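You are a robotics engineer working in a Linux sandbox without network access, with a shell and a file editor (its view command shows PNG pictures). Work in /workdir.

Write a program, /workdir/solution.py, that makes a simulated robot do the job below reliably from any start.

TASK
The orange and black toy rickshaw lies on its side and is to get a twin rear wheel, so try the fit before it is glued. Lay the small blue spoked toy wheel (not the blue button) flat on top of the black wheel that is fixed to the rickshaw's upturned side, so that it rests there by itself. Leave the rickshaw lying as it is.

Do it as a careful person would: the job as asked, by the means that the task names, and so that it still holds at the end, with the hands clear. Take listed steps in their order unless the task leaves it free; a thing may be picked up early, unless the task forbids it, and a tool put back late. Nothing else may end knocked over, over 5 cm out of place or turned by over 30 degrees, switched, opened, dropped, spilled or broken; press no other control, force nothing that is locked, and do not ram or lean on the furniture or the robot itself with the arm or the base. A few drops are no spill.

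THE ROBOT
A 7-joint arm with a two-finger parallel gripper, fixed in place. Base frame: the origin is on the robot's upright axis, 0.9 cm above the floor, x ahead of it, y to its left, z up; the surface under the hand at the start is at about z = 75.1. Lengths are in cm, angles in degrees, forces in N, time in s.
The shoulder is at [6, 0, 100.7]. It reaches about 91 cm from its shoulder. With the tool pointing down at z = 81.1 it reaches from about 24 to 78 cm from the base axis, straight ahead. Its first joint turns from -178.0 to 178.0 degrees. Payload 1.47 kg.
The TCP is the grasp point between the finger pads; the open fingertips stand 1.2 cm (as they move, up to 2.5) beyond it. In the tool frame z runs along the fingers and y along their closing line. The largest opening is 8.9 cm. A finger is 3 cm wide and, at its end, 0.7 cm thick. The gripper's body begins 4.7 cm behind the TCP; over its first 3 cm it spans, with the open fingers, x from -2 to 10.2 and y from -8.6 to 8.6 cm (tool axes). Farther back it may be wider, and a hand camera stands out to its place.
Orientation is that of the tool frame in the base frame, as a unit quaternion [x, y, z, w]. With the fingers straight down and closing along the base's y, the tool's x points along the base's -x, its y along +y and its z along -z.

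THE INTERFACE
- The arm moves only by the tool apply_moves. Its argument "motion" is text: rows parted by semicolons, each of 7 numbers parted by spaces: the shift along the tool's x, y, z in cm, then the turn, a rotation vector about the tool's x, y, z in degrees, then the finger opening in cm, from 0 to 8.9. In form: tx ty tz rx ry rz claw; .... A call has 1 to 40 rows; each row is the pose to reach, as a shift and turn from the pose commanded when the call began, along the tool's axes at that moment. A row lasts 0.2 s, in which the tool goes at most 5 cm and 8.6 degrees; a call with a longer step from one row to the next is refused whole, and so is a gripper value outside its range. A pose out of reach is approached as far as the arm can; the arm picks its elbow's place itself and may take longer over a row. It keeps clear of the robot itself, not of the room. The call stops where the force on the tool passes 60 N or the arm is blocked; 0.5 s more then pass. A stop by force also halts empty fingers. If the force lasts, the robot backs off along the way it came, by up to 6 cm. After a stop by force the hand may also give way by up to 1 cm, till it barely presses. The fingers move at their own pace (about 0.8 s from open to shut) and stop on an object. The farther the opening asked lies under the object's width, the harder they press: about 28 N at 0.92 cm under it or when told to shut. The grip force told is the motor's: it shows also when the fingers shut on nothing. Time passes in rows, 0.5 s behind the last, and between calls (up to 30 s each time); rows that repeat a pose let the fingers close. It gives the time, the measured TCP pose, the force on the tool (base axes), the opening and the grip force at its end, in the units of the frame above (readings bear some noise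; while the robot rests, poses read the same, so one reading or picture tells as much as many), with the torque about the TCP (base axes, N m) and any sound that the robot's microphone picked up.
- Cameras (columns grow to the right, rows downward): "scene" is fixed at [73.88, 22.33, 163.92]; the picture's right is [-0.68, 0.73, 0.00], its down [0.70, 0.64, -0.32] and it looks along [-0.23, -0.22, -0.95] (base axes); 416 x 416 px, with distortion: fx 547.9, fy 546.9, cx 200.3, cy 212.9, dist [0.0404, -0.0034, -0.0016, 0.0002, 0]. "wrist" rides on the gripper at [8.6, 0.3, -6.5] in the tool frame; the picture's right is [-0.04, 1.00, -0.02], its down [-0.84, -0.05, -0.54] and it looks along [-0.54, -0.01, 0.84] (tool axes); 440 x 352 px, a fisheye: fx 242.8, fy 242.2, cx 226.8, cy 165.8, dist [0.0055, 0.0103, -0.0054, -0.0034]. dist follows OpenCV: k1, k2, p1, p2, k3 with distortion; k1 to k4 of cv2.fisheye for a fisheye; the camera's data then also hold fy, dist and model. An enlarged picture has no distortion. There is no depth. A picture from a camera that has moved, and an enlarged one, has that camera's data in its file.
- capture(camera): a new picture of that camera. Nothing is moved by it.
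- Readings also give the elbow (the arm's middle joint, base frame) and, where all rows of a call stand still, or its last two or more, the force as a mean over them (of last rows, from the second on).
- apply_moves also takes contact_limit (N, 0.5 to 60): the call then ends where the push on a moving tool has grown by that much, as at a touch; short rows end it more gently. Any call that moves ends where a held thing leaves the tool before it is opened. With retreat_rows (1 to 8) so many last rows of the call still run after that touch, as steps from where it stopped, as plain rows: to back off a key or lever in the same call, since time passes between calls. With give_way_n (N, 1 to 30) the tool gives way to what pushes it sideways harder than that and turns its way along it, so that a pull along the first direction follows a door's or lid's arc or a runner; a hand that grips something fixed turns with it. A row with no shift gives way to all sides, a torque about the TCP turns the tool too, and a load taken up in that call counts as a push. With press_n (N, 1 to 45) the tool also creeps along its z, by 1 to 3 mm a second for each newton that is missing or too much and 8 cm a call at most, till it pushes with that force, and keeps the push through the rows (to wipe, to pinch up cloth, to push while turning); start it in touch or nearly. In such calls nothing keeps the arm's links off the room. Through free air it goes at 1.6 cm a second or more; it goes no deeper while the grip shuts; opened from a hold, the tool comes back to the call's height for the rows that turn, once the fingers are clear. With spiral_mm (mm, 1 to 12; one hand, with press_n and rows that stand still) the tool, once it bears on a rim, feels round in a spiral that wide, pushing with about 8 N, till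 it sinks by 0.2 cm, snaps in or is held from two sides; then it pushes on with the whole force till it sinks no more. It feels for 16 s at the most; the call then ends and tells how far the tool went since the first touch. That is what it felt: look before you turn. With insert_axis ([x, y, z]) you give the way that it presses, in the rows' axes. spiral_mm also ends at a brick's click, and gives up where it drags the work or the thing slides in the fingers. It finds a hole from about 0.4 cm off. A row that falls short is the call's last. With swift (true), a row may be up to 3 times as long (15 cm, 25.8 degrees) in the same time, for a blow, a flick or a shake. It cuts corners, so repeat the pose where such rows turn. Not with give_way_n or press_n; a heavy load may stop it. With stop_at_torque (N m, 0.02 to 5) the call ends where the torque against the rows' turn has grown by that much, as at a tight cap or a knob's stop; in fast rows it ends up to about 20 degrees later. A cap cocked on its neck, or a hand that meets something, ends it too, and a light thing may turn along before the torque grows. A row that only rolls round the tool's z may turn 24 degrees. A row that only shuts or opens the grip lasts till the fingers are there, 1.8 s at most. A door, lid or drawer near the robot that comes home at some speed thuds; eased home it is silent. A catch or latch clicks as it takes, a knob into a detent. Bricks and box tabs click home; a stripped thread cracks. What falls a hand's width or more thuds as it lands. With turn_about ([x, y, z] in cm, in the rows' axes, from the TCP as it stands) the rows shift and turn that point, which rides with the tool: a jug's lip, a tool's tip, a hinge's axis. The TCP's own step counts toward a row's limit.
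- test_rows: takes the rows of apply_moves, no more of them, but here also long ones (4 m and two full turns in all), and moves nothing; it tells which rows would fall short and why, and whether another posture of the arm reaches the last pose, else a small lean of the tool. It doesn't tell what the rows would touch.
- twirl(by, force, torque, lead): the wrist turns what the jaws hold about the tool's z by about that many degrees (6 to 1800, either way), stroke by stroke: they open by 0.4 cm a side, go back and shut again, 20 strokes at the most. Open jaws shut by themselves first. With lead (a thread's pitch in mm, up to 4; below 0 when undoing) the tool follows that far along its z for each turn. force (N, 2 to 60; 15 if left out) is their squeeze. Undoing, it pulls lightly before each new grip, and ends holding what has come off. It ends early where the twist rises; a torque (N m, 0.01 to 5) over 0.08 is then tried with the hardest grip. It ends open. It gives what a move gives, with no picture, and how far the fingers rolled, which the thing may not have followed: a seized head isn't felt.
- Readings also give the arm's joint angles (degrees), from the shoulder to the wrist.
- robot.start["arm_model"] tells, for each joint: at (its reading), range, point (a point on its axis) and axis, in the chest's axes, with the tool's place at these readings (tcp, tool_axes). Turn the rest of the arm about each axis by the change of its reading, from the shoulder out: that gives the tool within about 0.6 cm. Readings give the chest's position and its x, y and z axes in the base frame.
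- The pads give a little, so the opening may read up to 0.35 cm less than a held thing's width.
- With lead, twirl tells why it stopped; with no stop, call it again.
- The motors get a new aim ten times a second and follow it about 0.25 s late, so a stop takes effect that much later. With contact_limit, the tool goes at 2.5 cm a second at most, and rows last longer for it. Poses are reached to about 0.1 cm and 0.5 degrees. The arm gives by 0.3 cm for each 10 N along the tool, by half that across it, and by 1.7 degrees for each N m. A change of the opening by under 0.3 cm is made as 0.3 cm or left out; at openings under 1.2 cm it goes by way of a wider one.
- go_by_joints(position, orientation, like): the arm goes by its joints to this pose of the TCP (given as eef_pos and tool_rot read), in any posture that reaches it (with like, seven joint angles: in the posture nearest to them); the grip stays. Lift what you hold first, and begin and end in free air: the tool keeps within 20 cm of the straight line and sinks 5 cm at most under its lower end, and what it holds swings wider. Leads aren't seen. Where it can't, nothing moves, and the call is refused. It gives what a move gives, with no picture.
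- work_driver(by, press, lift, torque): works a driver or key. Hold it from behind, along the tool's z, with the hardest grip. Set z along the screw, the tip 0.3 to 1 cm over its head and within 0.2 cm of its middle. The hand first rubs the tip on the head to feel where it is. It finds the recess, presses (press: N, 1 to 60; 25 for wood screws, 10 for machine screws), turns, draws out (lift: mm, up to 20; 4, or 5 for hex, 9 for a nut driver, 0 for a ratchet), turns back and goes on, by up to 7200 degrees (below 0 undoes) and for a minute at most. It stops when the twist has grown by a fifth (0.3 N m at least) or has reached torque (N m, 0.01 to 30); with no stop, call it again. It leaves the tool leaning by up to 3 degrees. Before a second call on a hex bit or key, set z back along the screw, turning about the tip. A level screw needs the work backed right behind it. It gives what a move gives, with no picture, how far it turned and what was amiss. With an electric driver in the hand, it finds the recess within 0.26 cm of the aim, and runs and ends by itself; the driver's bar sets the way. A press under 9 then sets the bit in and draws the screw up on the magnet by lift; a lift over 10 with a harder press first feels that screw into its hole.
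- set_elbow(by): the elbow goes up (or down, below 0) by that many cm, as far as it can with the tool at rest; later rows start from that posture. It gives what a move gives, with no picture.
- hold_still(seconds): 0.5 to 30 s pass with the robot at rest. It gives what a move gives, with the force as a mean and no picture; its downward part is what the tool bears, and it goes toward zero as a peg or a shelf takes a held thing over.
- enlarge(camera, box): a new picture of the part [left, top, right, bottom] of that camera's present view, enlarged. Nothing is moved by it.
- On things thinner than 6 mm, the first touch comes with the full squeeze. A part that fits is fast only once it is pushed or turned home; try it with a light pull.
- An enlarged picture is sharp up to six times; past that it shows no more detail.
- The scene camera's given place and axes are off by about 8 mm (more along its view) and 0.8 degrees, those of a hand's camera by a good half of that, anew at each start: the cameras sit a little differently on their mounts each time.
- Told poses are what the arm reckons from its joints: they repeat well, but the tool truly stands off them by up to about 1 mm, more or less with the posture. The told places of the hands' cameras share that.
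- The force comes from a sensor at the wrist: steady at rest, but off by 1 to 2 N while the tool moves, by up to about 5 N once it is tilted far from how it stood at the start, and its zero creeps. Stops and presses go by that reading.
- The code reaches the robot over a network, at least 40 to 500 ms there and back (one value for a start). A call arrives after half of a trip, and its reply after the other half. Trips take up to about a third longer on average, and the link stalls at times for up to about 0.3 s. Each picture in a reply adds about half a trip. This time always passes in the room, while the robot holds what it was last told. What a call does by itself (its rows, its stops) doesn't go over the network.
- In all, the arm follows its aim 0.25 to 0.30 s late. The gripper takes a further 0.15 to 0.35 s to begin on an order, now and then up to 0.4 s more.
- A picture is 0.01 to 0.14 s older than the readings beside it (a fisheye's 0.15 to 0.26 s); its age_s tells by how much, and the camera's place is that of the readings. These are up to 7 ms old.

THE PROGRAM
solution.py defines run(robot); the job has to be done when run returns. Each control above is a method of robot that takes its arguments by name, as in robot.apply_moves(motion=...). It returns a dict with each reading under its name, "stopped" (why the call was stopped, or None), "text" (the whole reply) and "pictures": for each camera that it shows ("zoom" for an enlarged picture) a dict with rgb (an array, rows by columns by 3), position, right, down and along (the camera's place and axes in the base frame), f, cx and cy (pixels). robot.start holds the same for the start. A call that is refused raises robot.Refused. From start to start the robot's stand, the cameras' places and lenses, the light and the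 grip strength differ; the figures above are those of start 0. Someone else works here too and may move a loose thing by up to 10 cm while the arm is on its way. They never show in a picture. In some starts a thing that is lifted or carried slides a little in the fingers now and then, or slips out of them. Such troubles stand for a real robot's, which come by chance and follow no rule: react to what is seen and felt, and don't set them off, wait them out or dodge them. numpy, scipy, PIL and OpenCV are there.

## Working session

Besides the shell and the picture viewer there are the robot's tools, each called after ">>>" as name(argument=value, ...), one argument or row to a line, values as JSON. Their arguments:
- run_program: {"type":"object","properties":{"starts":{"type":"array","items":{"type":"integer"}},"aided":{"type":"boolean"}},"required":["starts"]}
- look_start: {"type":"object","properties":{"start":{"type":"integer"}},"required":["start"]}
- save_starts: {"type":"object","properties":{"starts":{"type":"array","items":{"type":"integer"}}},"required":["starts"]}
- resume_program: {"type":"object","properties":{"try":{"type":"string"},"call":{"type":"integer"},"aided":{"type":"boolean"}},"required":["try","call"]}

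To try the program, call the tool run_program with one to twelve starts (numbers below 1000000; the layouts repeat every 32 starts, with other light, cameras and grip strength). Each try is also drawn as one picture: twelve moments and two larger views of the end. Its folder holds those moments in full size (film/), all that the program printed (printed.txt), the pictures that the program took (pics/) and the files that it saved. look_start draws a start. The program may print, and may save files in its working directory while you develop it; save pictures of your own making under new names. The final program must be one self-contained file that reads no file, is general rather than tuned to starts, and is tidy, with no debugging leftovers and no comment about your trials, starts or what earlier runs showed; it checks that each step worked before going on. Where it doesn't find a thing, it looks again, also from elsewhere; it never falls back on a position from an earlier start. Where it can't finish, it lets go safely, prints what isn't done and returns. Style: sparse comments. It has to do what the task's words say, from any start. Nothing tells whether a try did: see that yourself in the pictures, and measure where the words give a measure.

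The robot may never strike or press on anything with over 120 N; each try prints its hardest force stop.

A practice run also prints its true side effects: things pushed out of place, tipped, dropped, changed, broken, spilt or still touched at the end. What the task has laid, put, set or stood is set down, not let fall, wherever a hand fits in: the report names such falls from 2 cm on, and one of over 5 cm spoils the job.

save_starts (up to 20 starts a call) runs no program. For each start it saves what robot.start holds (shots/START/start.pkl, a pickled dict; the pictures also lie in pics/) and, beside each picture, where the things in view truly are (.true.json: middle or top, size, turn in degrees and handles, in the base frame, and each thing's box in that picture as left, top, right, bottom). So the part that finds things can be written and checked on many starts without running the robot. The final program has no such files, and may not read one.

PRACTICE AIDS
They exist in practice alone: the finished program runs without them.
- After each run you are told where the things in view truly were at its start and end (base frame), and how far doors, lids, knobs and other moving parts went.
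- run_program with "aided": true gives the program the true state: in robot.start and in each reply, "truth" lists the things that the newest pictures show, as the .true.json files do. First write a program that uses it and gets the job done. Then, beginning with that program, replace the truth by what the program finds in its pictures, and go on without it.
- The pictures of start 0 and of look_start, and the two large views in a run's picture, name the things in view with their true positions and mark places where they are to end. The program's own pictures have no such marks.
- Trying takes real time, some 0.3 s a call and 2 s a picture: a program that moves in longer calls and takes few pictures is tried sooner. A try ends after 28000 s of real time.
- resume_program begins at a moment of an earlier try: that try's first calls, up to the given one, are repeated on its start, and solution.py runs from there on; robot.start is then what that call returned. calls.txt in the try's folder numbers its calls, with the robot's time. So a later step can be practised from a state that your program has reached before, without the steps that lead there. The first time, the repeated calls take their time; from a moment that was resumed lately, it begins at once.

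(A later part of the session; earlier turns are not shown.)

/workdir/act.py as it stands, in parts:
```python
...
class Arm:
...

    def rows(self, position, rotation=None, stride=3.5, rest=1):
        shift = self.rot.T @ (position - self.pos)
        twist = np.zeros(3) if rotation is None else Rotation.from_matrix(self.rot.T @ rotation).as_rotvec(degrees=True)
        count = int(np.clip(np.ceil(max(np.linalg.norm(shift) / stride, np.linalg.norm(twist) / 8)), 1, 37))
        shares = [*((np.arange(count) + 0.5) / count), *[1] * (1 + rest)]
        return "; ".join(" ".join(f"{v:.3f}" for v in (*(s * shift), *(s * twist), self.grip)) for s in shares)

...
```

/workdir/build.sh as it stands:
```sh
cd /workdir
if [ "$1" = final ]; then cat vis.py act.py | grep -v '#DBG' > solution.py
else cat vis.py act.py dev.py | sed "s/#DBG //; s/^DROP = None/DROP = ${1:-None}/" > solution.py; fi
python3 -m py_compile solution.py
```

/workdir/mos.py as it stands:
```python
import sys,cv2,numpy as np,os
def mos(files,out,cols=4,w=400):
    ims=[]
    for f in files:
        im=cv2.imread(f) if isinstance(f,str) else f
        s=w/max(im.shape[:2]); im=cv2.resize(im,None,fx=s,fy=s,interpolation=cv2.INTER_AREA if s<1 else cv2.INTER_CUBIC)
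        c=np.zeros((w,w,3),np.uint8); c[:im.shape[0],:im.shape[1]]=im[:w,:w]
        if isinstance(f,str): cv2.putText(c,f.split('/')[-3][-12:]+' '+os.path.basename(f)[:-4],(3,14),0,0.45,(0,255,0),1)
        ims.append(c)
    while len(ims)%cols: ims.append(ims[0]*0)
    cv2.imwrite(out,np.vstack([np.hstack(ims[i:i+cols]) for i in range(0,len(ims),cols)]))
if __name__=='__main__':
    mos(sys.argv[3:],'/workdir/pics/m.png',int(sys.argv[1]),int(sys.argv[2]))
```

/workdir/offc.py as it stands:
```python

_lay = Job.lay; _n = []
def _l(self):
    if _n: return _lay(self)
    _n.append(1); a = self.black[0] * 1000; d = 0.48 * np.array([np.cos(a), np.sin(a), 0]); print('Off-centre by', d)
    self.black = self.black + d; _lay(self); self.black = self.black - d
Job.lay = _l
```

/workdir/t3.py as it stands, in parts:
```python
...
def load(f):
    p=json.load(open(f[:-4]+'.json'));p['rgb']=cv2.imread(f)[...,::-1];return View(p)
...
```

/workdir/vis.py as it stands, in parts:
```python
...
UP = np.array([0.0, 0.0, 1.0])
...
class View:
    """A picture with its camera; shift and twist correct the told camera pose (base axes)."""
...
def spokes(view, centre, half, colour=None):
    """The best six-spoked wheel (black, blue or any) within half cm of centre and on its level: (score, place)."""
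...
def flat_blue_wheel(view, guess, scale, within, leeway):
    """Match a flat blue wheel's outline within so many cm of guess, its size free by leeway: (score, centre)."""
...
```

View /workdir/pics/m.png

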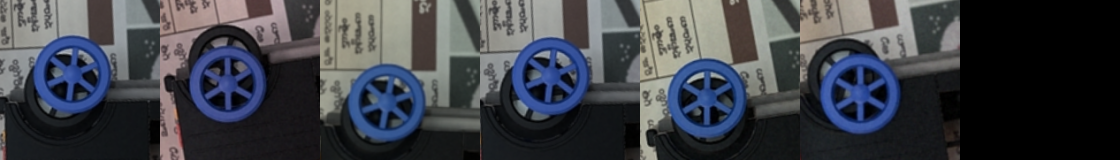

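```bash
cd /workdir && python3 - <<'E'
import glob,re,numpy as np
A=[];B=[]
for f in sorted(glob.glob('runs/0[12]*/log.txt')):
    for l in open(f):
        m=re.match(r'  inspect blue (\S+) spokes (\S+) \[(.*)\]',l)
        if m: A.append((float(m[2]),float(m[1]),f[5:16],np.array(m[3].split(),float).round(0).tolist()))
        m=re.match(r'  Bspokes (\S+) \[(.*)\]',l)
        if m and float(m[2].split()[2])>79.5: B.append((float(m[1]),f[5:16]))
print('outline>=0.5, spokes<0.45:'); [print(' ',a) for a in sorted(A) if a[1]>=0.5 and a[0]<0.45]
print(len(B),sorted(B)[:12])
E
grep -n "spoked" act.py
```

```text
outline>=0.5, spokes<0.45:
  (0.02, 0.94, '012_start9/', [-14.0, -80.0, 80.0])
  (0.03, 0.94, '012_start9/', [-14.0, -80.0, 80.0])
  (0.04, 0.93, '012_start9/', [-14.0, -80.0, 80.0])
  (0.05, 0.93, '012_start9/', [-14.0, -80.0, 80.0])
  (0.05, 0.94, '012_start9/', [-14.0, -80.0, 80.0])
  (0.06, 0.94, '012_start9/', [-14.0, -80.0, 80.0])
  (0.06, 0.94, '012_start9/', [-14.0, -80.0, 80.0])
  (0.08, 0.93, '012_start9/', [-14.0, -80.0, 80.0])
  (0.08, 0.93, '012_start9/', [-14.0, -80.0, 80.0])
  (0.08, 0.94, '012_start9/', [-14.0, -80.0, 80.0])
  (0.09, 0.93, '012_start9/', [-14.0, -80.0, 80.0])
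  (0.09, 0.94, '012_start9/', [-14.0, -80.0, 80.0])
  (0.11, 0.93, '016_start40', [81.0, -19.0, 79.0])
  (0.11, 0.93, '016_start40', [82.0, -19.0, 79.0])
  (0.11, 0.94, '012_start9/', [-14.0, -80.0, 80.0])
  (0.11, 0.94, '012_start9/', [-14.0, -80.0, 80.0])
  (0.12, 0.94, '012_start9/', [-14.0, -80.0, 80.0])
  (0.12, 0.94, '013_start14', [82.0, -15.0, 80.0])
  (0.13, 0.94, '012_start9/', [-14.0, -80.0, 80.0])
  (0.14, 0.94, '013_start14', [82.0, -15.0, 80.0])
  (0.15, 0.94, '016_start40', [82.0, -19.0, 79.0])
  (0.17, 0.93, '012_start9/', [-14.0, -80.0, 80.0])
  (0.2, 0.94, '012_start9/', [-14.0, -80.0, 80.0])
  (0.24, 0.87, '016_start40', [72.0, -12.0, 75.0])
  (0.25, 0.88, '016_start40', [72.0, -12.0, 75.0])
  (0.32, 0.87, '016_start40', [72.0, -12.0, 75.0])
  (0.37, 0.81, '024_start16', [75.0, 6.0, 79.0])
  (0.41, 0.81, '023_start16', [75.0, 6.0, 79.0])
  (0.42, 0.87, '024_start27', [78.0, -1.0, 77.0])
  (0.43, 0.74, '023_start23', [77.0, 8.0, 78.0])
108 [(0.65, '023_start23'), (0.69, '024_start27'), (0.7, '015_start0/'), (0.7, '024_start27'), (0.72, '023_start16'), (0.73, '013_start12'), (0.73, '013_start15'), (0.73, '018_start40'), (0.73, '019_start4/'), (0.73, '021_start40'), (0.74, '013_start13'), (0.74, '013_start17')]
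221:            spoked, _ = spokes(view, centre + 0.1 * UP, 0.3, "blue")
222:            #DBG print('  inspect blue %.2f spokes %.2f' % (score, spoked), centre)
224:            if score < 0.5 or spoked < 0.45:
243:            self.search(blue_spots, self.inspect_blue, "the blue spoked wheel")
```

```bash
cd /workdir && python3 - <<'E'
s=open('act.py').read()
old='''            spoked, _ = spokes(view, centre + 0.1 * UP, 0.3, "blue")
'''
new='''            spoked = max(spokes(view, centre + nearer * (view.pos - centre), 0.3, "blue")[0] for nearer in (0, 0.13))
'''
assert old in s
open('act.py','w').write(s.replace(old,new))
import json,glob,cv2,numpy as np
from vis import *
for d in ('016_start40','012_start9','013_start14'):
    out=[]
    for f in sorted(glob.glob(f'runs/{d}/pics/*_zoom.png')):
        j=json.load(open(f[:-4]+'.json'))
        if int(f[-12:-9])<50 or 2*j['cx']/j['f']<0.5 or j['position'][2]<95: continue
        j['rgb']=cv2.imread(f)[...,::-1]; v=View(j)
        s,c=flat_blue_wheel(v,v.pos-21*UP,1,5,0.32)
        if s>0.5: out.append((c[:2].round().astype(int).tolist(),round(float(max(spokes(v,c+k*(v.pos-c),0.3,'blue')[0] for k in (0,0.13))),2)))
    print(d,out)
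E
sh build.sh && cat offc.py >> solution.py
```

```text
016_start40 [([72, -11], 0.22), ([72, -11], 0.33), ([72, -11], 0.27), ([82, -18], 0.12), ([82, -18], 0.15), ([82, -19], 0.1)]
012_start9 [([-14, -81], 0.09), ([-14, -81], 0.11), ([6, -73], 0.72), ([-14, -81], 0.1), ([-14, -81], 0.04), ([6, -73], 0.76), ([-14, -81], 0.12), ([-14, -81], 0.13), ([6, -73], 0.76), ([-14, -81], 0.1), ([-14, -81], 0.17), ([6, -73], 0.76), ([-14, -81], 0.08), ([-14, -81], 0.19), ([6, -73], 0.77), ([-14, -81], 0.11), ([-14, -81], 0.1), ([6, -73], 0.78), ([-14, -81], 0.07), ([-14, -81], 0.06), ([6, -73], 0.75), ([-14, -81], 0.08), ([-14, -81], 0.1), ([6, -73], 0.76), ([-14, -81], 0.14), ([-14, -81], 0.11), ([6, -73], 0.76)]
013_start14 [([72, 6], 0.83), ([82, -15], 0.14), ([72, 6], 0.9), ([72, 6], 0.9), ([82, -15], 0.12), ([72, 6], 0.9), ([72, 6], 0.9), ([77, 7], 0.84)]
```

>>> run_program(
  starts=[27],
  aided=true,
)

```text
start 27: the program ran to its end; ended at 129 s after 94 calls; force stops 0; side effects: none; picture: runs/025_start27/film.png
truly, at the start (base frame, cm): toy wheel middle [48.0, 4.4, 75.4], turned -96.0 degrees; toy wheel middle [77.8, -1.1, 80.0], turned -86.0 degrees; sponge middle [55.0, 35.0, 76.8]; sanding block middle [55.0, 57.3, 76.7], turned -136.0 degrees; wooden plaque middle [69.8, 38.9, 75.8], turned -81.0 degrees
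truly, at the end (base frame, cm): toy wheel middle [77.8, -1.1, 80.5], turned -102.0 degrees; toy wheel middle [77.8, -1.1, 80.0], turned -87.0 degrees; toy wheel middle [70.5, -7.2, 75.5], turned -71.0 degrees; toy wheel middle [71.5, -9.0, 75.5], turned -46.0 degrees; toy wheel middle [69.2, -8.7, 75.5], turned -96.0 degrees; toy rickshaw middle [81.4, 0.9, 77.7], turned -9.0 degrees; newspaper middle [76.8, -0.3, 75.3], its own corners [[67.2, 18.2, 77.5], [60.2, -15.0, 75.8], [87.2, -19.9, 75.2], [93.4, 14.4, 75.6]], 100% lying open; orange paint jar middle [71.5, -19.2, 77.1], turned -131.0 degrees; red paint jar middle [68.2, -19.3, 77.1], turned -124.0 degrees; yellow paint jar cap middle [75.5, -19.1, 75.8], turned -96.0 degrees; green paint jar middle [73.4, -21.8, 77.1], turned -158.0 degrees; blue paint jar middle [70.3, -22.2, 77.1], turned -166.0 degrees; orange paint jar cap middle [77.9, -21.1, 75.8], turned -96.0 degrees; yellow paint jar middle [67.0, -22.4, 77.1], turned -156.0 degrees; blue paint jar cap middle [80.8, -22.6, 75.8], turned -96.0 degrees; green paint jar cap middle [78.0, -24.2, 75.8], turned -96.0 degrees
truly, parts that move: glue gun trigger slides from 0 (shut) to 14 (open) mm: -0 at the start, -0 to -0 on the way, -0 at the end; glue gun stand turns from 0 (shut) to 80 (open) degrees: 0 at the start, 0 to 0 on the way, 0 at the end
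Off-centre by [ 0.36 -0.32  0.  ]
  result [ 0.48 -0.32  0.11] alike 0.99 [ 0.   -0.05  0.  ]
Trying again: the blue wheel does not lie squarely on the black one.
  result [ 0.01 -0.04  0.1 ] alike 1.00 [0.   0.05 0.  ]
Done: the blue wheel rests on the rickshaw's black wheel.
```

```bash
cd /workdir && sh build.sh final; grep -c "DBG\|_Spy\|Off-centre\|likeness\|truth" solution.py; wc -l solution.py; awk 'length>120' solution.py; tail -13 solution.py
```

```text
0
849 solution.py

def run(robot):
    job = Job(robot)
    try:
        job.do()
        print("Done: the blue wheel rests on the rickshaw's black wheel.")
    except (Stuck, robot.Refused) as reason:
        print(f"Not done: the blue wheel is not laid on the black wheel ({reason}).")
    try:
        job.put_back()
        job.arm.rise_to(job.table + 18)
    except (Stuck, robot.Refused) as reason:
        print(f"The hand could not be taken clear ({reason}).")
```

>>> run_program(
  starts=[122,123,124,125,126,127,128,129,130,131,135,137],
)

```text
start 122: the program ran to its end; ended at 87 s after 58 calls; force stops 0; side effects: none; picture: runs/026_start122/film.png
truly, at the start (base frame, cm): toy wheel middle [48.7, 1.0, 75.7], turned -95.0 degrees; toy wheel middle [78.5, -4.0, 80.2], turned -85.0 degrees; glue gun middle [61.7, -28.8, 77.6], turned 2.0 degrees; glue gun trigger middle [60.0, -30.3, 77.5], slid to -0.0 (shut 0.0, open 1.4); rear axle middle [54.0, -49.3, 76.6], turned to 0.0 degrees (shut 0.0, open 360.0); toy truck middle [54.5, -52.8, 77.9], turned -83.0 degrees; glue gun cord middle [53.4, -56.2, 76.1]; front axle middle [54.9, -56.1, 76.6], turned to 0.0 degrees (shut 0.0, open 360.0)
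truly, at the end (base frame, cm): toy wheel middle [78.5, -3.9, 80.7], turned -102.0 degrees; toy wheel middle [78.4, -4.0, 80.2], turned -86.0 degrees; toy wheel middle [71.3, -10.2, 75.7], turned -70.0 degrees; toy wheel middle [72.3, -12.0, 75.7], turned -45.0 degrees; toy wheel middle [70.0, -11.7, 75.7], turned -95.0 degrees; toy rickshaw middle [81.9, -2.0, 77.9], turned -9.0 degrees; newspaper middle [77.5, -3.2, 75.5], its own corners [[67.5, 15.2, 77.7], [61.1, -18.2, 76.1], [88.2, -22.6, 75.4], [93.9, 11.8, 75.9]], 100% lying open; orange paint jar middle [72.6, -22.2, 77.3], turned -130.0 degrees; red paint jar middle [69.2, -22.4, 77.3], turned -123.0 degrees; yellow paint jar cap middle [76.5, -22.1, 76.1], turned -95.0 degrees; green paint jar middle [74.5, -24.7, 77.3], turned -157.0 degrees; blue paint jar middle [71.4, -25.2, 77.3], turned -165.0 degrees; orange paint jar cap middle [78.9, -24.0, 76.1], turned -95.0 degrees; yellow paint jar middle [68.1, -25.4, 77.3], turned -155.0 degrees; blue paint jar cap middle [81.9, -25.4, 76.1], turned -95.0 degrees; green paint jar cap middle [79.1, -27.0, 76.1], turned -95.0 degrees
truly, parts that move: glue gun trigger slides from 0 (shut) to 14 (open) mm: -0 at the start, -0 to -0 on the way, -0 at the end; rear axle turns from 0 (shut) to 360 (open) degrees: 0 at the start, 0 to 0 on the way, 0 at the end; front axle turns from 0 (shut) to 360 (open) degrees: 0 at the start, 0 to 0 on the way, 0 at the end; glue gun stand turns from 0 (shut) to 80 (open) degrees: 0 at the start, 0 to 0 on the way, 0 at the end
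Done: the blue wheel rests on the rickshaw's black wheel.

start 123: the program ran to its end; ended at 99 s after 58 calls; force stops 0; side effects: none; picture: runs/026_start123/film.png
truly, at the start (base frame, cm): toy wheel middle [48.0, 4.4, 75.4], turned -96.0 degrees; toy wheel middle [77.8, -1.1, 80.0], turned -86.0 degrees; sponge middle [55.0, 35.0, 76.8]; sanding block middle [55.0, 57.3, 76.7], turned -136.0 degrees
truly, at the end (base frame, cm): toy wheel middle [77.8, -1.1, 80.5], turned -102.0 degrees; toy wheel middle [77.8, -1.1, 80.0], turned -85.0 degrees; toy wheel middle [70.5, -7.2, 75.5], turned -71.0 degrees; toy wheel middle [71.5, -9.0, 75.5], turned -46.0 degrees; toy wheel middle [69.2, -8.7, 75.5], turned -96.0 degrees; toy rickshaw middle [81.4, 0.9, 77.7], turned -9.0 degrees; newspaper middle [76.8, -0.3, 75.3], its own corners [[67.1, 18.2, 77.5], [60.2, -15.0, 75.8], [87.2, -19.9, 75.2], [93.4, 14.4, 75.6]], 100% lying open; orange paint jar middle [71.5, -19.2, 77.1], turned -131.0 degrees; red paint jar middle [68.2, -19.3, 77.1], turned -124.0 degrees; yellow paint jar cap middle [75.5, -19.1, 75.8], turned -96.0 degrees; green paint jar middle [73.4, -21.8, 77.1], turned -158.0 degrees; blue paint jar middle [70.3, -22.2, 77.1], turned -166.0 degrees; orange paint jar cap middle [77.9, -21.1, 75.8], turned -96.0 degrees; yellow paint jar middle [67.0, -22.4, 77.1], turned -156.0 degrees; blue paint jar cap middle [80.8, -22.6, 75.8], turned -96.0 degrees; green paint jar cap middle [78.0, -24.2, 75.8], turned -96.0 degrees
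truly, parts that move: glue gun trigger slides from 0 (shut) to 14 (open) mm: -0 at the start, -0 to -0 on the way, -0 at the end; glue gun stand turns from 0 (shut) to 80 (open) degrees: 0 at the start, 0 to 0 on the way, 0 at the end
Done: the blue wheel rests on the rickshaw's black wheel.

start 124: the program ran to its end; ended at 95 s after 58 calls; force stops 0; side effects: none; picture: runs/026_start124/film.png
truly, at the start (base frame, cm): toy wheel middle [45.9, 1.4, 76.4], turned -93.0 degrees; toy wheel middle [76.0, -2.4, 81.0], turned -83.0 degrees; toy wheel middle [67.8, -10.5, 76.5], turned -93.0 degrees; toy wheel middle [69.0, -8.9, 76.5], turned -68.0 degrees; toy wheel middle [70.1, -10.7, 76.5], turned -43.0 degrees; glue gun trigger middle [58.5, -29.5, 78.2], slid to -0.0 (shut 0.0, open 1.4); red paint jar middle [67.4, -21.1, 78.1], turned -121.0 degrees; yellow paint jar middle [66.4, -24.2, 78.1], turned -153.0 degrees; glue gun middle [60.2, -27.9, 78.4], turned 5.0 degrees; orange paint jar middle [70.7, -20.8, 78.1], turned -128.0 degrees; blue paint jar middle [69.7, -23.8, 78.1], turned -163.0 degrees; newspaper middle [74.9, -1.7, 76.2], its own corners [[64.2, 16.3, 78.5], [59.1, -17.3, 76.8], [86.4, -20.7, 76.2], [90.7, 13.9, 76.6]], 100% lying open; glue gun stand middle [66.4, -30.1, 79.2], turned to 0.0 degrees (shut 0.0, open 80.0); green paint jar middle [72.8, -23.3, 78.1], turned -155.0 degrees; toy rickshaw middle [79.4, -0.2, 78.7], turned -5.0 degrees; yellow paint jar cap middle [74.7, -20.5, 76.8], turned -93.0 degrees
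truly, at the end (base frame, cm): toy wheel middle [75.9, -2.4, 81.5], turned -99.0 degrees; toy wheel middle [76.0, -2.4, 80.9], turned -85.0 degrees; toy wheel middle [69.0, -8.9, 76.5], turned -68.0 degrees; toy wheel middle [70.1, -10.7, 76.5], turned -43.0 degrees; toy wheel middle [67.8, -10.5, 76.5], turned -93.0 degrees; toy rickshaw middle [79.4, -0.2, 78.7], turned -5.0 degrees; newspaper middle [74.9, -1.7, 76.2], its own corners [[64.2, 16.3, 78.5], [59.1, -17.3, 76.8], [86.4, -20.7, 76.2], [90.7, 13.9, 76.6]], 100% lying open; orange paint jar middle [70.7, -20.8, 78.1], turned -128.0 degrees; red paint jar middle [67.4, -21.1, 78.1], turned -121.0 degrees; yellow paint jar cap middle [74.7, -20.6, 76.8], turned -93.0 degrees; green paint jar middle [72.8, -23.3, 78.1], turned -155.0 degrees; blue paint jar middle [69.7, -23.8, 78.1], turned -163.0 degrees; yellow paint jar middle [66.4, -24.2, 78.1], turned -153.0 degrees; orange paint jar cap middle [77.2, -22.4, 76.8], turned -93.0 degrees; blue paint jar cap middle [80.2, -23.7, 76.8], turned -93.0 degrees; green paint jar cap middle [77.5, -25.4, 76.8], turned -93.0 degrees
truly, parts that move: glue gun trigger slides from 0 (shut) to 14 (open) mm: -0 at the start, -0 to -0 on the way, -0 at the end; glue gun stand turns from 0 (shut) to 80 (open) degrees: 0 at the start, 0 to 0 on the way, 0 at the end
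Done: the blue wheel rests on the rickshaw's black wheel.

start 125: the program ran to its end; ended at 88 s after 60 calls; force stops 0; side effects: none; picture: runs/026_start125/film.png
truly, at the start (base frame, cm): toy wheel middle [48.2, 7.4, 76.3], turned -89.0 degrees; toy wheel middle [78.4, 5.7, 80.9], turned -79.0 degrees; toy wheel middle [70.8, -3.0, 76.4], turned -89.0 degrees; toy wheel middle [71.9, -1.3, 76.4], turned -64.0 degrees; toy wheel middle [73.1, -3.0, 76.4], turned -39.0 degrees; glue gun trigger middle [62.9, -22.5, 78.1], slid to -0.0 (shut 0.0, open 1.4); red paint jar middle [71.1, -13.6, 78.0], turned -117.0 degrees; glue gun middle [64.4, -20.9, 78.3], turned 9.0 degrees; yellow paint jar middle [70.4, -16.8, 78.0], turned -149.0 degrees; orange paint jar middle [74.5, -13.1, 78.0], turned -124.0 degrees; newspaper middle [77.3, 6.3, 76.2], its own corners [[65.4, 23.5, 78.4], [62.7, -10.4, 76.7], [90.1, -11.8, 76.1], [91.9, 23.0, 76.5]], 100% lying open; blue paint jar middle [73.7, -16.2, 78.0], turned -159.0 degrees; glue gun stand middle [70.8, -22.6, 79.1], turned to 0.0 degrees (shut 0.0, open 80.0); toy rickshaw middle [81.6, 8.1, 78.6], turned -1.0 degrees; green paint jar middle [76.7, -15.4, 78.0], turned -151.0 degrees; yellow paint jar cap middle [78.4, -12.5, 76.7], turned -89.0 degrees
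truly, at the end (base frame, cm): toy wheel middle [78.2, 5.6, 81.4], turned -104.0 degrees; toy wheel middle [78.4, 5.7, 80.9], turned -81.0 degrees; toy wheel middle [71.9, -1.3, 76.4], turned -64.0 degrees; toy wheel middle [73.1, -3.0, 76.4], turned -39.0 degrees; toy wheel middle [70.8, -3.0, 76.4], turned -89.0 degrees; toy rickshaw middle [81.6, 8.1, 78.6], turned -1.0 degrees; newspaper middle [77.3, 6.3, 76.2], its own corners [[65.4, 23.5, 78.4], [62.7, -10.4, 76.7], [90.1, -11.8, 76.1], [91.9, 23.0, 76.5]], 100% lying open; orange paint jar middle [74.5, -13.1, 78.0], turned -124.0 degrees; red paint jar middle [71.1, -13.6, 78.0], turned -117.0 degrees; yellow paint jar cap middle [78.4, -12.5, 76.7], turned -89.0 degrees; green paint jar middle [76.7, -15.4, 78.0], turned -151.0 degrees; blue paint jar middle [73.7, -16.2, 78.0], turned -159.0 degrees; yellow paint jar middle [70.4, -16.8, 78.0], turned -149.0 degrees; orange paint jar cap middle [81.0, -14.2, 76.7], turned -89.0 degrees; blue paint jar cap middle [84.1, -15.2, 76.7], turned -89.0 degrees; green paint jar cap middle [81.5, -17.2, 76.7], turned -89.0 degrees
truly, parts that move: glue gun trigger slides from 0 (shut) to 14 (open) mm: -0 at the start, -0 to -0 on the way, -0 at the end; glue gun stand turns from 0 (shut) to 80 (open) degrees: 0 at the start, 0 to 0 on the way, 0 at the end
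Trying again: the wheel has left the fingers.
Done: the blue wheel rests on the rickshaw's black wheel.

start 126: the program ran to its end; ended at 107 s after 60 calls; force stops 0; side effects: none; picture: runs/026_start126/film.png
truly, at the start (base frame, cm): toy wheel middle [46.8, 1.9, 75.4], turned -93.0 degrees; toy wheel middle [76.8, -2.2, 80.0], turned -83.0 degrees; sponge middle [51.3, 36.4, 76.8]; toy wheel middle [69.8, -8.7, 75.5], turned -68.0 degrees; toy wheel middle [68.5, -10.2, 75.5], turned -93.0 degrees; newspaper middle [75.7, -1.5, 75.2], its own corners [[65.2, 16.6, 77.5], [59.8, -17.0, 75.8], [87.0, -20.6, 75.2], [91.6, 13.9, 75.6]], 100% lying open; toy wheel middle [70.8, -10.5, 75.5], turned -44.0 degrees; wooden plaque middle [66.0, 38.3, 75.8], turned -89.0 degrees; toy rickshaw middle [80.2, -0.1, 77.7], turned -6.0 degrees; mixing cup middle [79.0, 27.3, 76.8], turned -43.0 degrees
truly, at the end (base frame, cm): toy wheel middle [76.6, -2.3, 80.5], turned -99.0 degrees; toy wheel middle [76.7, -2.2, 79.9], turned -84.0 degrees; toy wheel middle [69.8, -8.7, 75.5], turned -68.0 degrees; toy wheel middle [70.8, -10.5, 75.5], turned -44.0 degrees; toy wheel middle [68.5, -10.2, 75.5], turned -93.0 degrees; toy rickshaw middle [80.2, -0.1, 77.7], turned -6.0 degrees; newspaper middle [75.7, -1.5, 75.2], its own corners [[65.2, 16.6, 77.5], [59.8, -17.0, 75.7], [87.0, -20.6, 75.2], [91.6, 13.9, 75.6]], 100% lying open; orange paint jar middle [71.3, -20.6, 77.1], turned -128.0 degrees; red paint jar middle [68.0, -20.9, 77.1], turned -121.0 degrees; yellow paint jar cap middle [75.3, -20.4, 75.8], turned -94.0 degrees; green paint jar middle [73.3, -23.1, 77.1], turned -155.0 degrees; blue paint jar middle [70.3, -23.6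, 77.1], turned -163.0 degrees; yellow paint jar middle [67.0, -24.0, 77.1], turned -153.0 degrees; orange paint jar cap middle [77.7, -22.2, 75.8], turned -93.0 degrees; blue paint jar cap middle [80.8, -23.5, 75.8], turned -93.0 degrees; green paint jar cap middle [78.0, -25.3, 75.8], turned -93.0 degrees
truly, parts that move: glue gun trigger slides from 0 (shut) to 14 (open) mm: -0 at the start, -0 to -0 on the way, -0 at the end; glue gun stand turns from 0 (shut) to 80 (open) degrees: 0 at the start, 0 to 0 on the way, 0 at the end; rear axle turns from 0 (shut) to 360 (open) degrees: 0 at the start, 0 to 0 on the way, 0 at the end
Done: the blue wheel rests on the rickshaw's black wheel.

start 127: the program ran to its end; ended at 75 s after 56 calls; force stops 0; side effects: none; picture: runs/026_start127/film.png
truly, at the start (base frame, cm): toy wheel middle [47.2, 9.4, 76.1], turned -89.0 degrees; toy wheel middle [77.4, 7.6, 80.6], turned -79.0 degrees; sponge middle [49.2, 49.8, 77.4]; wooden plaque middle [64.2, 44.7, 76.4], turned -75.0 degrees; sanding block middle [54.8, 67.0, 77.3], turned -94.0 degrees; mixing cup middle [77.5, 37.9, 77.4], turned -117.0 degrees
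truly, at the end (base frame, cm): toy wheel middle [77.4, 7.7, 81.1], turned -95.0 degrees; toy wheel middle [77.4, 7.6, 80.6], turned -78.0 degrees; toy wheel middle [71.0, 0.6, 76.1], turned -64.0 degrees; toy wheel middle [72.1, -1.1, 76.1], turned -39.0 degrees; toy rickshaw middle [80.6, 10.0, 78.3], turned -1.0 degrees; toy wheel middle [69.8, -1.0, 76.1], turned -89.0 degrees; newspaper middle [76.3, 8.2, 75.9], its own corners [[64.4, 25.4, 78.1], [61.6, -8.4, 76.4], [89.1, -9.9, 75.8], [90.9, 24.9, 76.2]], 100% lying open; orange paint jar middle [73.5, -11.1, 77.7], turned -124.0 degrees; red paint jar middle [70.1, -11.7, 77.7], turned -117.0 degrees; yellow paint jar cap middle [77.4, -10.6, 76.4], turned -89.0 degrees; green paint jar middle [75.7, -13.5, 77.7], turned -151.0 degrees; blue paint jar middle [72.6, -14.2, 77.7], turned -159.0 degrees; yellow paint jar middle [69.4, -14.8, 77.7], turned -149.0 degrees; orange paint jar cap middle [80.0, -12.2, 76.4], turned -89.0 degrees; blue paint jar cap middle [83.1, -13.3, 76.4], turned -89.0 degrees; green paint jar cap middle [80.5, -15.3, 76.4], turned -89.0 degrees
truly, parts that move: glue gun trigger slides from 0 (shut) to 14 (open) mm: -0 at the start, -0 to -0 on the way, -0 at the end; glue gun stand turns from 0 (shut) to 80 (open) degrees: 0 at the start, 0 to 0 on the way, 0 at the end
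Done: the blue wheel rests on the rickshaw's black wheel.

start 128: the program ran to its end; ended at 297 s after 158 calls; force stops 0; side effects: none; picture: runs/026_start128/film.png
truly, at the start (base frame, cm): toy wheel middle [51.8, 8.9, 75.4], turned -84.0 degrees; toy wheel middle [82.0, 10.0, 79.9], turned -74.0 degrees; glue gun trigger middle [69.2, -19.5, 77.2], slid to -0.0 (shut 0.0, open 1.4); glue gun middle [70.6, -17.7, 77.3], turned 14.0 degrees; toy wheel middle [75.3, 0.7, 75.4], turned -84.0 degrees; red paint jar middle [76.6, -9.9, 77.0], turned -112.0 degrees; yellow paint jar middle [76.2, -13.1, 77.0], turned -144.0 degrees; toy wheel middle [76.3, 2.4, 75.4], turned -59.0 degrees; toy wheel middle [77.6, 0.8, 75.4], turned -34.0 degrees; orange paint jar middle [79.9, -9.0, 77.0], turned -119.0 degrees; glue gun stand middle [77.1, -18.9, 78.1], turned to 0.0 degrees (shut 0.0, open 80.0); blue paint jar middle [79.3, -12.2, 77.0], turned -154.0 degrees; green paint jar middle [82.3, -11.1, 77.0], turned -146.0 degrees; yellow paint jar cap middle [83.7, -8.1, 75.8], turned -84.0 degrees; clay saucer middle [79.4, -20.7, 75.8], turned -84.0 degrees; newspaper middle [80.9, 10.5, 75.2], its own corners [[67.5, 26.5, 77.4], [67.9, -7.4, 75.8], [95.3, -6.4, 75.1], [93.9, 28.5, 75.6]], 100% lying open
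truly, at the end (base frame, cm): toy wheel middle [82.3, 10.0, 80.4], turned -89.0 degrees; toy wheel middle [82.1, 10.0, 79.9], turned -74.0 degrees; toy wheel middle [76.3, 2.4, 75.4], turned -59.0 degrees; toy wheel middle [77.6, 0.8, 75.4], turned -34.0 degrees; toy rickshaw middle [85.1, 12.7, 77.6], turned 4.0 degrees; toy wheel middle [75.3, 0.7, 75.4], turned -84.0 degrees; newspaper middle [80.9, 10.5, 75.2], its own corners [[67.5, 26.5, 77.4], [67.9, -7.5, 75.8], [95.3, -6.4, 75.1], [93.9, 28.5, 75.6]], 100% lying open; orange paint jar middle [79.9, -9.0, 77.0], turned -119.0 degrees; red paint jar middle [76.6, -9.9, 77.0], turned -112.0 degrees; yellow paint jar cap middle [83.7, -8.1, 75.8], turned -83.0 degrees; green paint jar middle [82.3, -11.1, 77.0], turned -146.0 degrees; blue paint jar middle [79.3, -12.2, 77.0], turned -154.0 degrees; orange paint jar cap middle [86.5, -9.5, 75.8], turned -84.0 degrees; yellow paint jar middle [76.2, -13.1, 77.0], turned -144.0 degrees; blue paint jar cap middle [89.7, -10.3, 75.8], turned -84.0 degrees; green paint jar cap middle [87.3, -12.5, 75.8], turned -84.0 degrees
truly, parts that move: glue gun trigger slides from 0 (shut) to 14 (open) mm: -0 at the start, -0 to -0 on the way, -0 at the end; glue gun stand turns from 0 (shut) to 80 (open) degrees: 0 at the start, 0 to 0 on the way, 0 at the end
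Trying again: the fingers did not come down beside the wheel.
Trying again: the fingers did not come down beside the wheel.
Trying again: the fingers did not come down beside the wheel.
Trying again: the fingers did not come down beside the wheel.
Trying again: the fingers did not come down beside the wheel.
Done: the blue wheel rests on the rickshaw's black wheel.

start 129: the program ran to its end; ended at 84 s after 58 calls; force stops 0; side effects: none; picture: runs/026_start129/film.png
truly, at the start (base frame, cm): toy wheel middle [51.6, 10.4, 77.2], turned -83.0 degrees; toy wheel middle [81.8, 11.7, 81.7], turned -73.0 degrees; glue gun trigger middle [69.2, -17.9, 79.0], slid to -0.0 (shut 0.0, open 1.4); glue gun middle [70.5, -16.1, 79.1], turned 14.0 degrees
truly, at the end (base frame, cm): toy wheel middle [81.9, 11.5, 82.2], turned -89.0 degrees; toy wheel middle [81.9, 11.7, 81.7], turned -74.0 degrees; toy wheel middle [76.1, 4.1, 77.2], turned -58.0 degrees; toy rickshaw middle [84.9, 14.4, 79.4], turned 4.0 degrees; toy wheel middle [77.4, 2.5, 77.2], turned -33.0 degrees; toy wheel middle [75.1, 2.3, 77.2], turned -83.0 degrees; newspaper middle [80.7, 12.2, 77.0], its own corners [[67.2, 28.1, 79.2], [67.8, -5.9, 77.5], [95.2, -4.6, 76.9], [93.6, 30.2, 77.3]], 100% lying open; orange paint jar middle [79.8, -7.4, 78.8], turned -118.0 degrees; red paint jar middle [76.5, -8.3, 78.8], turned -111.0 degrees; yellow paint jar cap middle [83.6, -6.5, 77.5], turned -83.0 degrees; green paint jar middle [82.2, -9.5, 78.8], turned -145.0 degrees; blue paint jar middle [79.3, -10.5, 78.8], turned -153.0 degrees; orange paint jar cap middle [86.4, -7.8, 77.5], turned -83.0 degrees; yellow paint jar middle [76.1, -11.5, 78.8], turned -143.0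 degrees; blue paint jar cap middle [89.6, -8.6, 77.5], turned -83.0 degrees; green paint jar cap middle [87.2, -10.8, 77.5], turned -83.0 degrees
truly, parts that move: glue gun trigger slides from 0 (shut) to 14 (open) mm: -0 at the start, -0 to -0 on the way, -0 at the end; glue gun stand turns from 0 (shut) to 80 (open) degrees: 0 at the start, 0 to 0 on the way, 0 at the end
Done: the blue wheel rests on the rickshaw's black wheel.

start 130: the program ran to its end; ended at 170 s after 102 calls; force stops 0; side effects: none; picture: runs/026_start130/film.png
truly, at the start (base frame, cm): toy wheel middle [48.3, 8.9, 76.3], turned -90.0 degrees; toy wheel middle [78.5, 6.4, 80.8], turned -80.0 degrees; sponge middle [52.5, 41.0, 77.7]; sanding block middle [52.3, 61.1, 77.5], turned -120.0 degrees; wooden plaque middle [66.5, 47.1, 76.6], turned -96.0 degrees
truly, at the end (base frame, cm): toy wheel middle [78.7, 6.5, 81.3], turned 88.0 degrees; toy wheel middle [78.5, 6.4, 80.8], turned -80.0 degrees; toy wheel middle [71.9, -0.4, 76.3], turned -65.0 degrees; toy wheel middle [73.1, -2.1, 76.3], turned -40.0 degrees; toy wheel middle [70.8, -2.0, 76.3], turned -90.0 degrees; toy rickshaw middle [81.8, 8.7, 78.6], turned -3.0 degrees; newspaper middle [77.4, 7.1, 76.1], its own corners [[66.0, 24.6, 78.3], [62.4, -9.2, 76.6], [89.8, -11.4, 76.1], [92.5, 23.4, 76.5]], 100% lying open; orange paint jar middle [74.1, -12.2, 77.9], turned -125.0 degrees; red paint jar middle [70.8, -12.7, 77.9], turned -118.0 degrees; yellow paint jar cap middle [78.1, -11.8, 76.7], turned -90.0 degrees; green paint jar middle [76.3, -14.6, 77.9], turned -152.0 degrees; blue paint jar middle [73.2, -15.3, 77.9], turned -160.0 degrees; orange paint jar cap middle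 [80.6, -13.4, 76.7], turned -90.0 degrees; yellow paint jar middle [70.0, -15.8, 77.9], turned -150.0 degrees; blue paint jar cap middle [83.7, -14.6, 76.7], turned -90.0 degrees; green paint jar cap middle [81.1, -16.5, 76.7], turned -90.0 degrees
truly, parts that move: glue gun trigger slides from 0 (shut) to 14 (open) mm: -0 at the start, -0 to -0 on the way, -0 at the end; glue gun stand turns from 0 (shut) to 80 (open) degrees: 0 at the start, 0 to 0 on the way, 0 at the end
Trying again: the wheel has left the fingers.
Done: the blue wheel rests on the rickshaw's black wheel.

start 131: the program ran to its end; ended at 79 s after 58 calls; force stops 0; side effects: none; picture: runs/026_start131/film.png
truly, at the start (base frame, cm): toy wheel middle [46.7, 10.6, 75.7], turned -87.0 degrees; toy wheel middle [76.9, 9.6, 80.2], turned -77.0 degrees; toy wheel middle [69.5, 0.8, 75.7], turned -87.0 degrees; toy wheel middle [70.6, 2.5, 75.7], turned -62.0 degrees; toy wheel middle [71.8, 0.8, 75.7], turned -38.0 degrees; red paint jar middle [70.1, -9.9, 77.3], turned -115.0 degrees; glue gun trigger middle [62.1, -19.0, 77.5], slid to -0.0 (shut 0.0, open 1.4); yellow paint jar middle [69.5, -13.0, 77.3], turned -147.0 degrees; newspaper middle [75.8, 10.2, 75.5], its own corners [[63.5, 27.1, 77.7], [61.6, -6.8, 76.0], [89.0, -7.6, 75.4], [90.0, 27.3, 75.8]], 100% lying open; glue gun middle [63.6, -17.3, 77.6], turned 10.0 degrees; orange paint jar middle [73.5, -9.2, 77.3], turned -122.0 degrees; blue paint jar middle [72.7, -12.3, 77.3], turned -157.0 degrees; toy rickshaw middle [80.1, 12.1, 77.9], turned 0.0 degrees; green paint jar middle [75.7, -11.5, 77.3], turned -149.0 degrees; yellow paint jar cap middle [77.4, -8.5, 76.1], turned -87.0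 degrees
truly, at the end (base frame, cm): toy wheel middle [76.9, 9.6, 80.7], turned -93.0 degrees; toy wheel middle [76.9, 9.6, 80.2], turned -77.0 degrees; toy wheel middle [70.7, 2.5, 75.7], turned -62.0 degrees; toy wheel middle [71.9, 0.8, 75.7], turned -38.0 degrees; toy rickshaw middle [80.1, 12.1, 77.9], turned 0.0 degrees; toy wheel middle [69.6, 0.8, 75.7], turned -87.0 degrees; newspaper middle [75.8, 10.2, 75.5], its own corners [[63.5, 27.1, 77.7], [61.6, -6.8, 76.0], [89.0, -7.6, 75.4], [90.0, 27.3, 75.8]], 100% lying open; orange paint jar middle [73.5, -9.2, 77.3], turned -122.0 degrees; red paint jar middle [70.1, -9.9, 77.3], turned -115.0 degrees; yellow paint jar cap middle [77.4, -8.5, 76.0], turned -88.0 degrees; green paint jar middle [75.7, -11.5, 77.3], turned -149.0 degrees; blue paint jar middle [72.7, -12.3, 77.3], turned -157.0 degrees; orange paint jar cap middle [80.0, -10.1, 76.0], turned -87.0 degrees; yellow paint jar middle [69.5, -13.0, 77.3], turned -147.0 degrees; blue paint jar cap middle [83.2, -11.1, 76.0], turned -87.0 degrees; green paint jar cap middle [80.6, -13.2, 76.0], turned -87.0 degrees
truly, parts that move: glue gun trigger slides from 0 (shut) to 14 (open) mm: -0 at the start, -0 to -0 on the way, -0 at the end; glue gun stand turns from 0 (shut) to 80 (open) degrees: 0 at the start, 0 to 0 on the way, 0 at the end
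Done: the blue wheel rests on the rickshaw's black wheel.

start 135: the program ran to its end; ended at 96 s after 74 calls; force stops 0; side effects: none; picture: runs/026_start135/film.png
truly, at the start (base frame, cm): toy wheel middle [15.6, -43.0, 75.6], turned -174.0 degrees; toy wheel middle [16.5, -73.3, 80.1], turned -164.0 degrees; sponge middle [54.2, -38.1, 76.9]; wooden plaque middle [54.8, -50.7, 75.9], turned 179.0 degrees; mixing cup middle [45.0, -65.4, 77.0], turned -117.0 degrees
truly, at the end (base frame, cm): toy wheel middle [16.6, -73.4, 80.6], turned -179.0 degrees; toy wheel middle [16.5, -73.3, 80.1], turned -164.0 degrees; toy wheel middle [8.9, -67.5, 75.6], turned -149.0 degrees; toy rickshaw middle [19.2, -76.3, 77.8], turned -86.0 degrees; toy wheel middle [7.3, -68.8, 75.6], turned -124.0 degrees; toy wheel middle [7.2, -66.5, 75.6], turned -174.0 degrees; newspaper middle [17.0, -72.1, 75.4], its own corners [[33.1, -58.8, 77.6], [-0.9, -59.0, 75.9], [0.0, -86.5, 75.3], [34.9, -85.3, 75.7]], 100% lying open; orange paint jar middle [-2.5, -71.0, 77.2], turned 151.0 degrees; red paint jar middle [-3.4, -67.7, 77.2], turned 158.0 degrees; yellow paint jar cap middle [-1.6, -74.9, 76.0], turned -174.0 degrees; green paint jar middle [-4.6, -73.4, 77.2], turned 124.0 degrees; blue paint jar middle [-5.7, -70.5, 77.2], turned 116.0 degrees; orange paint jar cap middle [-3.1, -77.6, 75.9], turned -174.0 degrees; yellow paint jar middle [-6.6, -67.3, 77.2], turned 126.0 degrees; blue paint jar cap middle [-3.9, -80.8, 75.9], turned -174.0 degrees; green paint jar cap middle [-6.0, -78.4, 75.9], turned -174.0 degrees
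truly, parts that move: glue gun trigger slides from 0 (shut) to 14 (open) mm: -0 at the start, -0 to -0 on the way, -0 at the end; glue gun stand turns from 0 (shut) to 80 (open) degrees: 0 at the start, 0 to 0 on the way, 0 at the end
Trying again: the blue wheel is no longer where it was seen.
Trying again: the blue wheel is no longer where it was seen.
Done: the blue wheel rests on the rickshaw's black wheel.

start 137: the program ran to its end; ended at 80 s after 57 calls; force stops 0; side effects: none; picture: runs/026_start137/film.png
truly, at the start (base frame, cm): toy wheel middle [6.5, -43.1, 76.0], turned -175.0 degrees; toy wheel middle [6.6, -73.4, 80.5], turned -165.0 degrees; toy wheel middle [-0.8, -67.4, 76.0], turned -150.0 degrees; toy wheel middle [-2.5, -66.4, 76.0], turned -175.0 degrees; toy wheel middle [-2.4, -68.7, 76.0], turned -125.0 degrees; newspaper middle [7.2, -72.2, 75.8], its own corners [[23.6, -59.3, 78.0], [-10.4, -58.7, 76.4], [-10.1, -86.2, 75.8], [24.8, -85.8, 76.2]], 100% lying open; toy rickshaw middle [9.3, -76.5, 78.3], turned -88.0 degrees; red paint jar middle [-13.1, -67.4, 77.6], turned 157.0 degrees; orange paint jar middle [-12.3, -70.7, 77.6], turned 150.0 degrees; yellow paint jar middle [-16.3, -66.8, 77.6], turned 125.0 degrees; blue paint jar middle [-15.5, -70.0, 77.6], turned 115.0 degrees; yellow paint jar cap middle [-11.5, -74.5, 76.4], turned -175.0 degrees; green paint jar middle [-14.5, -73.0, 77.6], turned 123.0 degrees; glue gun trigger middle [-22.5, -59.7, 77.8], slid to -0.0 (shut 0.0, open 1.4); glue gun stand middle [-22.1, -67.6, 78.7], turned to 0.0 degrees (shut 0.0, open 80.0); glue gun middle [-20.7, -61.1, 78.0], turned -78.0 degrees
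truly, at the end (base frame, cm): toy wheel middle [6.6, -73.4, 81.0], turned -174.0 degrees; toy wheel middle [6.8, -73.3, 80.5], turned -165.0 degrees; toy wheel middle [-0.8, -67.4, 76.0], turned -150.0 degrees; toy wheel middle [-2.4, -68.7, 76.0], turned -125.0 degrees; toy wheel middle [-2.5, -66.4, 76.0], turned -175.0 degrees; toy rickshaw middle [9.4, -76.4, 78.3], turned -88.0 degrees; newspaper middle [7.2, -72.2, 75.8], its own corners [[23.6, -59.3, 78.0], [-10.4, -58.7, 76.4], [-10.1, -86.2, 75.8], [24.8, -85.8, 76.2]], 100% lying open; orange paint jar middle [-12.3, -70.7, 77.6], turned 150.0 degrees; red paint jar middle [-13.1, -67.4, 77.6], turned 157.0 degrees; yellow paint jar cap middle [-11.5, -74.6, 76.4], turned -176.0 degrees; green paint jar middle [-14.5, -73.0, 77.6], turned 123.0 degrees; blue paint jar middle [-15.5, -70.0, 77.6], turned 115.0 degrees; yellow paint jar middle [-16.3, -66.8, 77.6], turned 125.0 degrees; orange paint jar cap middle [-13.0, -77.2, 76.4], turned -175.0 degrees; blue paint jar cap middle [-13.9, -80.4, 76.4], turned -175.0 degrees; green paint jar cap middle [-16.0, -78.0, 76.4], turned -175.0 degrees
truly, parts that move: glue gun trigger slides from 0 (shut) to 14 (open) mm: -0 at the start, -0 to -0 on the way, -0 at the end; glue gun stand turns from 0 (shut) to 80 (open) degrees: 0 at the start, 0 to 0 on the way, 0 at the end
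Done: the blue wheel rests on the rickshaw's black wheel.
```

```bash
cd /workdir && cp solution.py solution_026.py && sh build.sh && sed -n 26,36p runs/026_start128/calls.txt | tr '\n' ';'; python3 mos.py 7 200 $(ls runs/026_start135/pics/*zoom.png | sed -n 4,17p)
```

```text
26 40.5 s apply_moves;27 41.0 s enlarge;28 42.9 s apply_moves;29 47.5 s apply_moves;30 53.5 s apply_moves;31 54.0 s test_rows;32 54.5 s test_rows;33 55.0 s test_rows;34 57.4 s apply_moves;35 59.2 s apply_moves;36 59.7 s enlarge;
```

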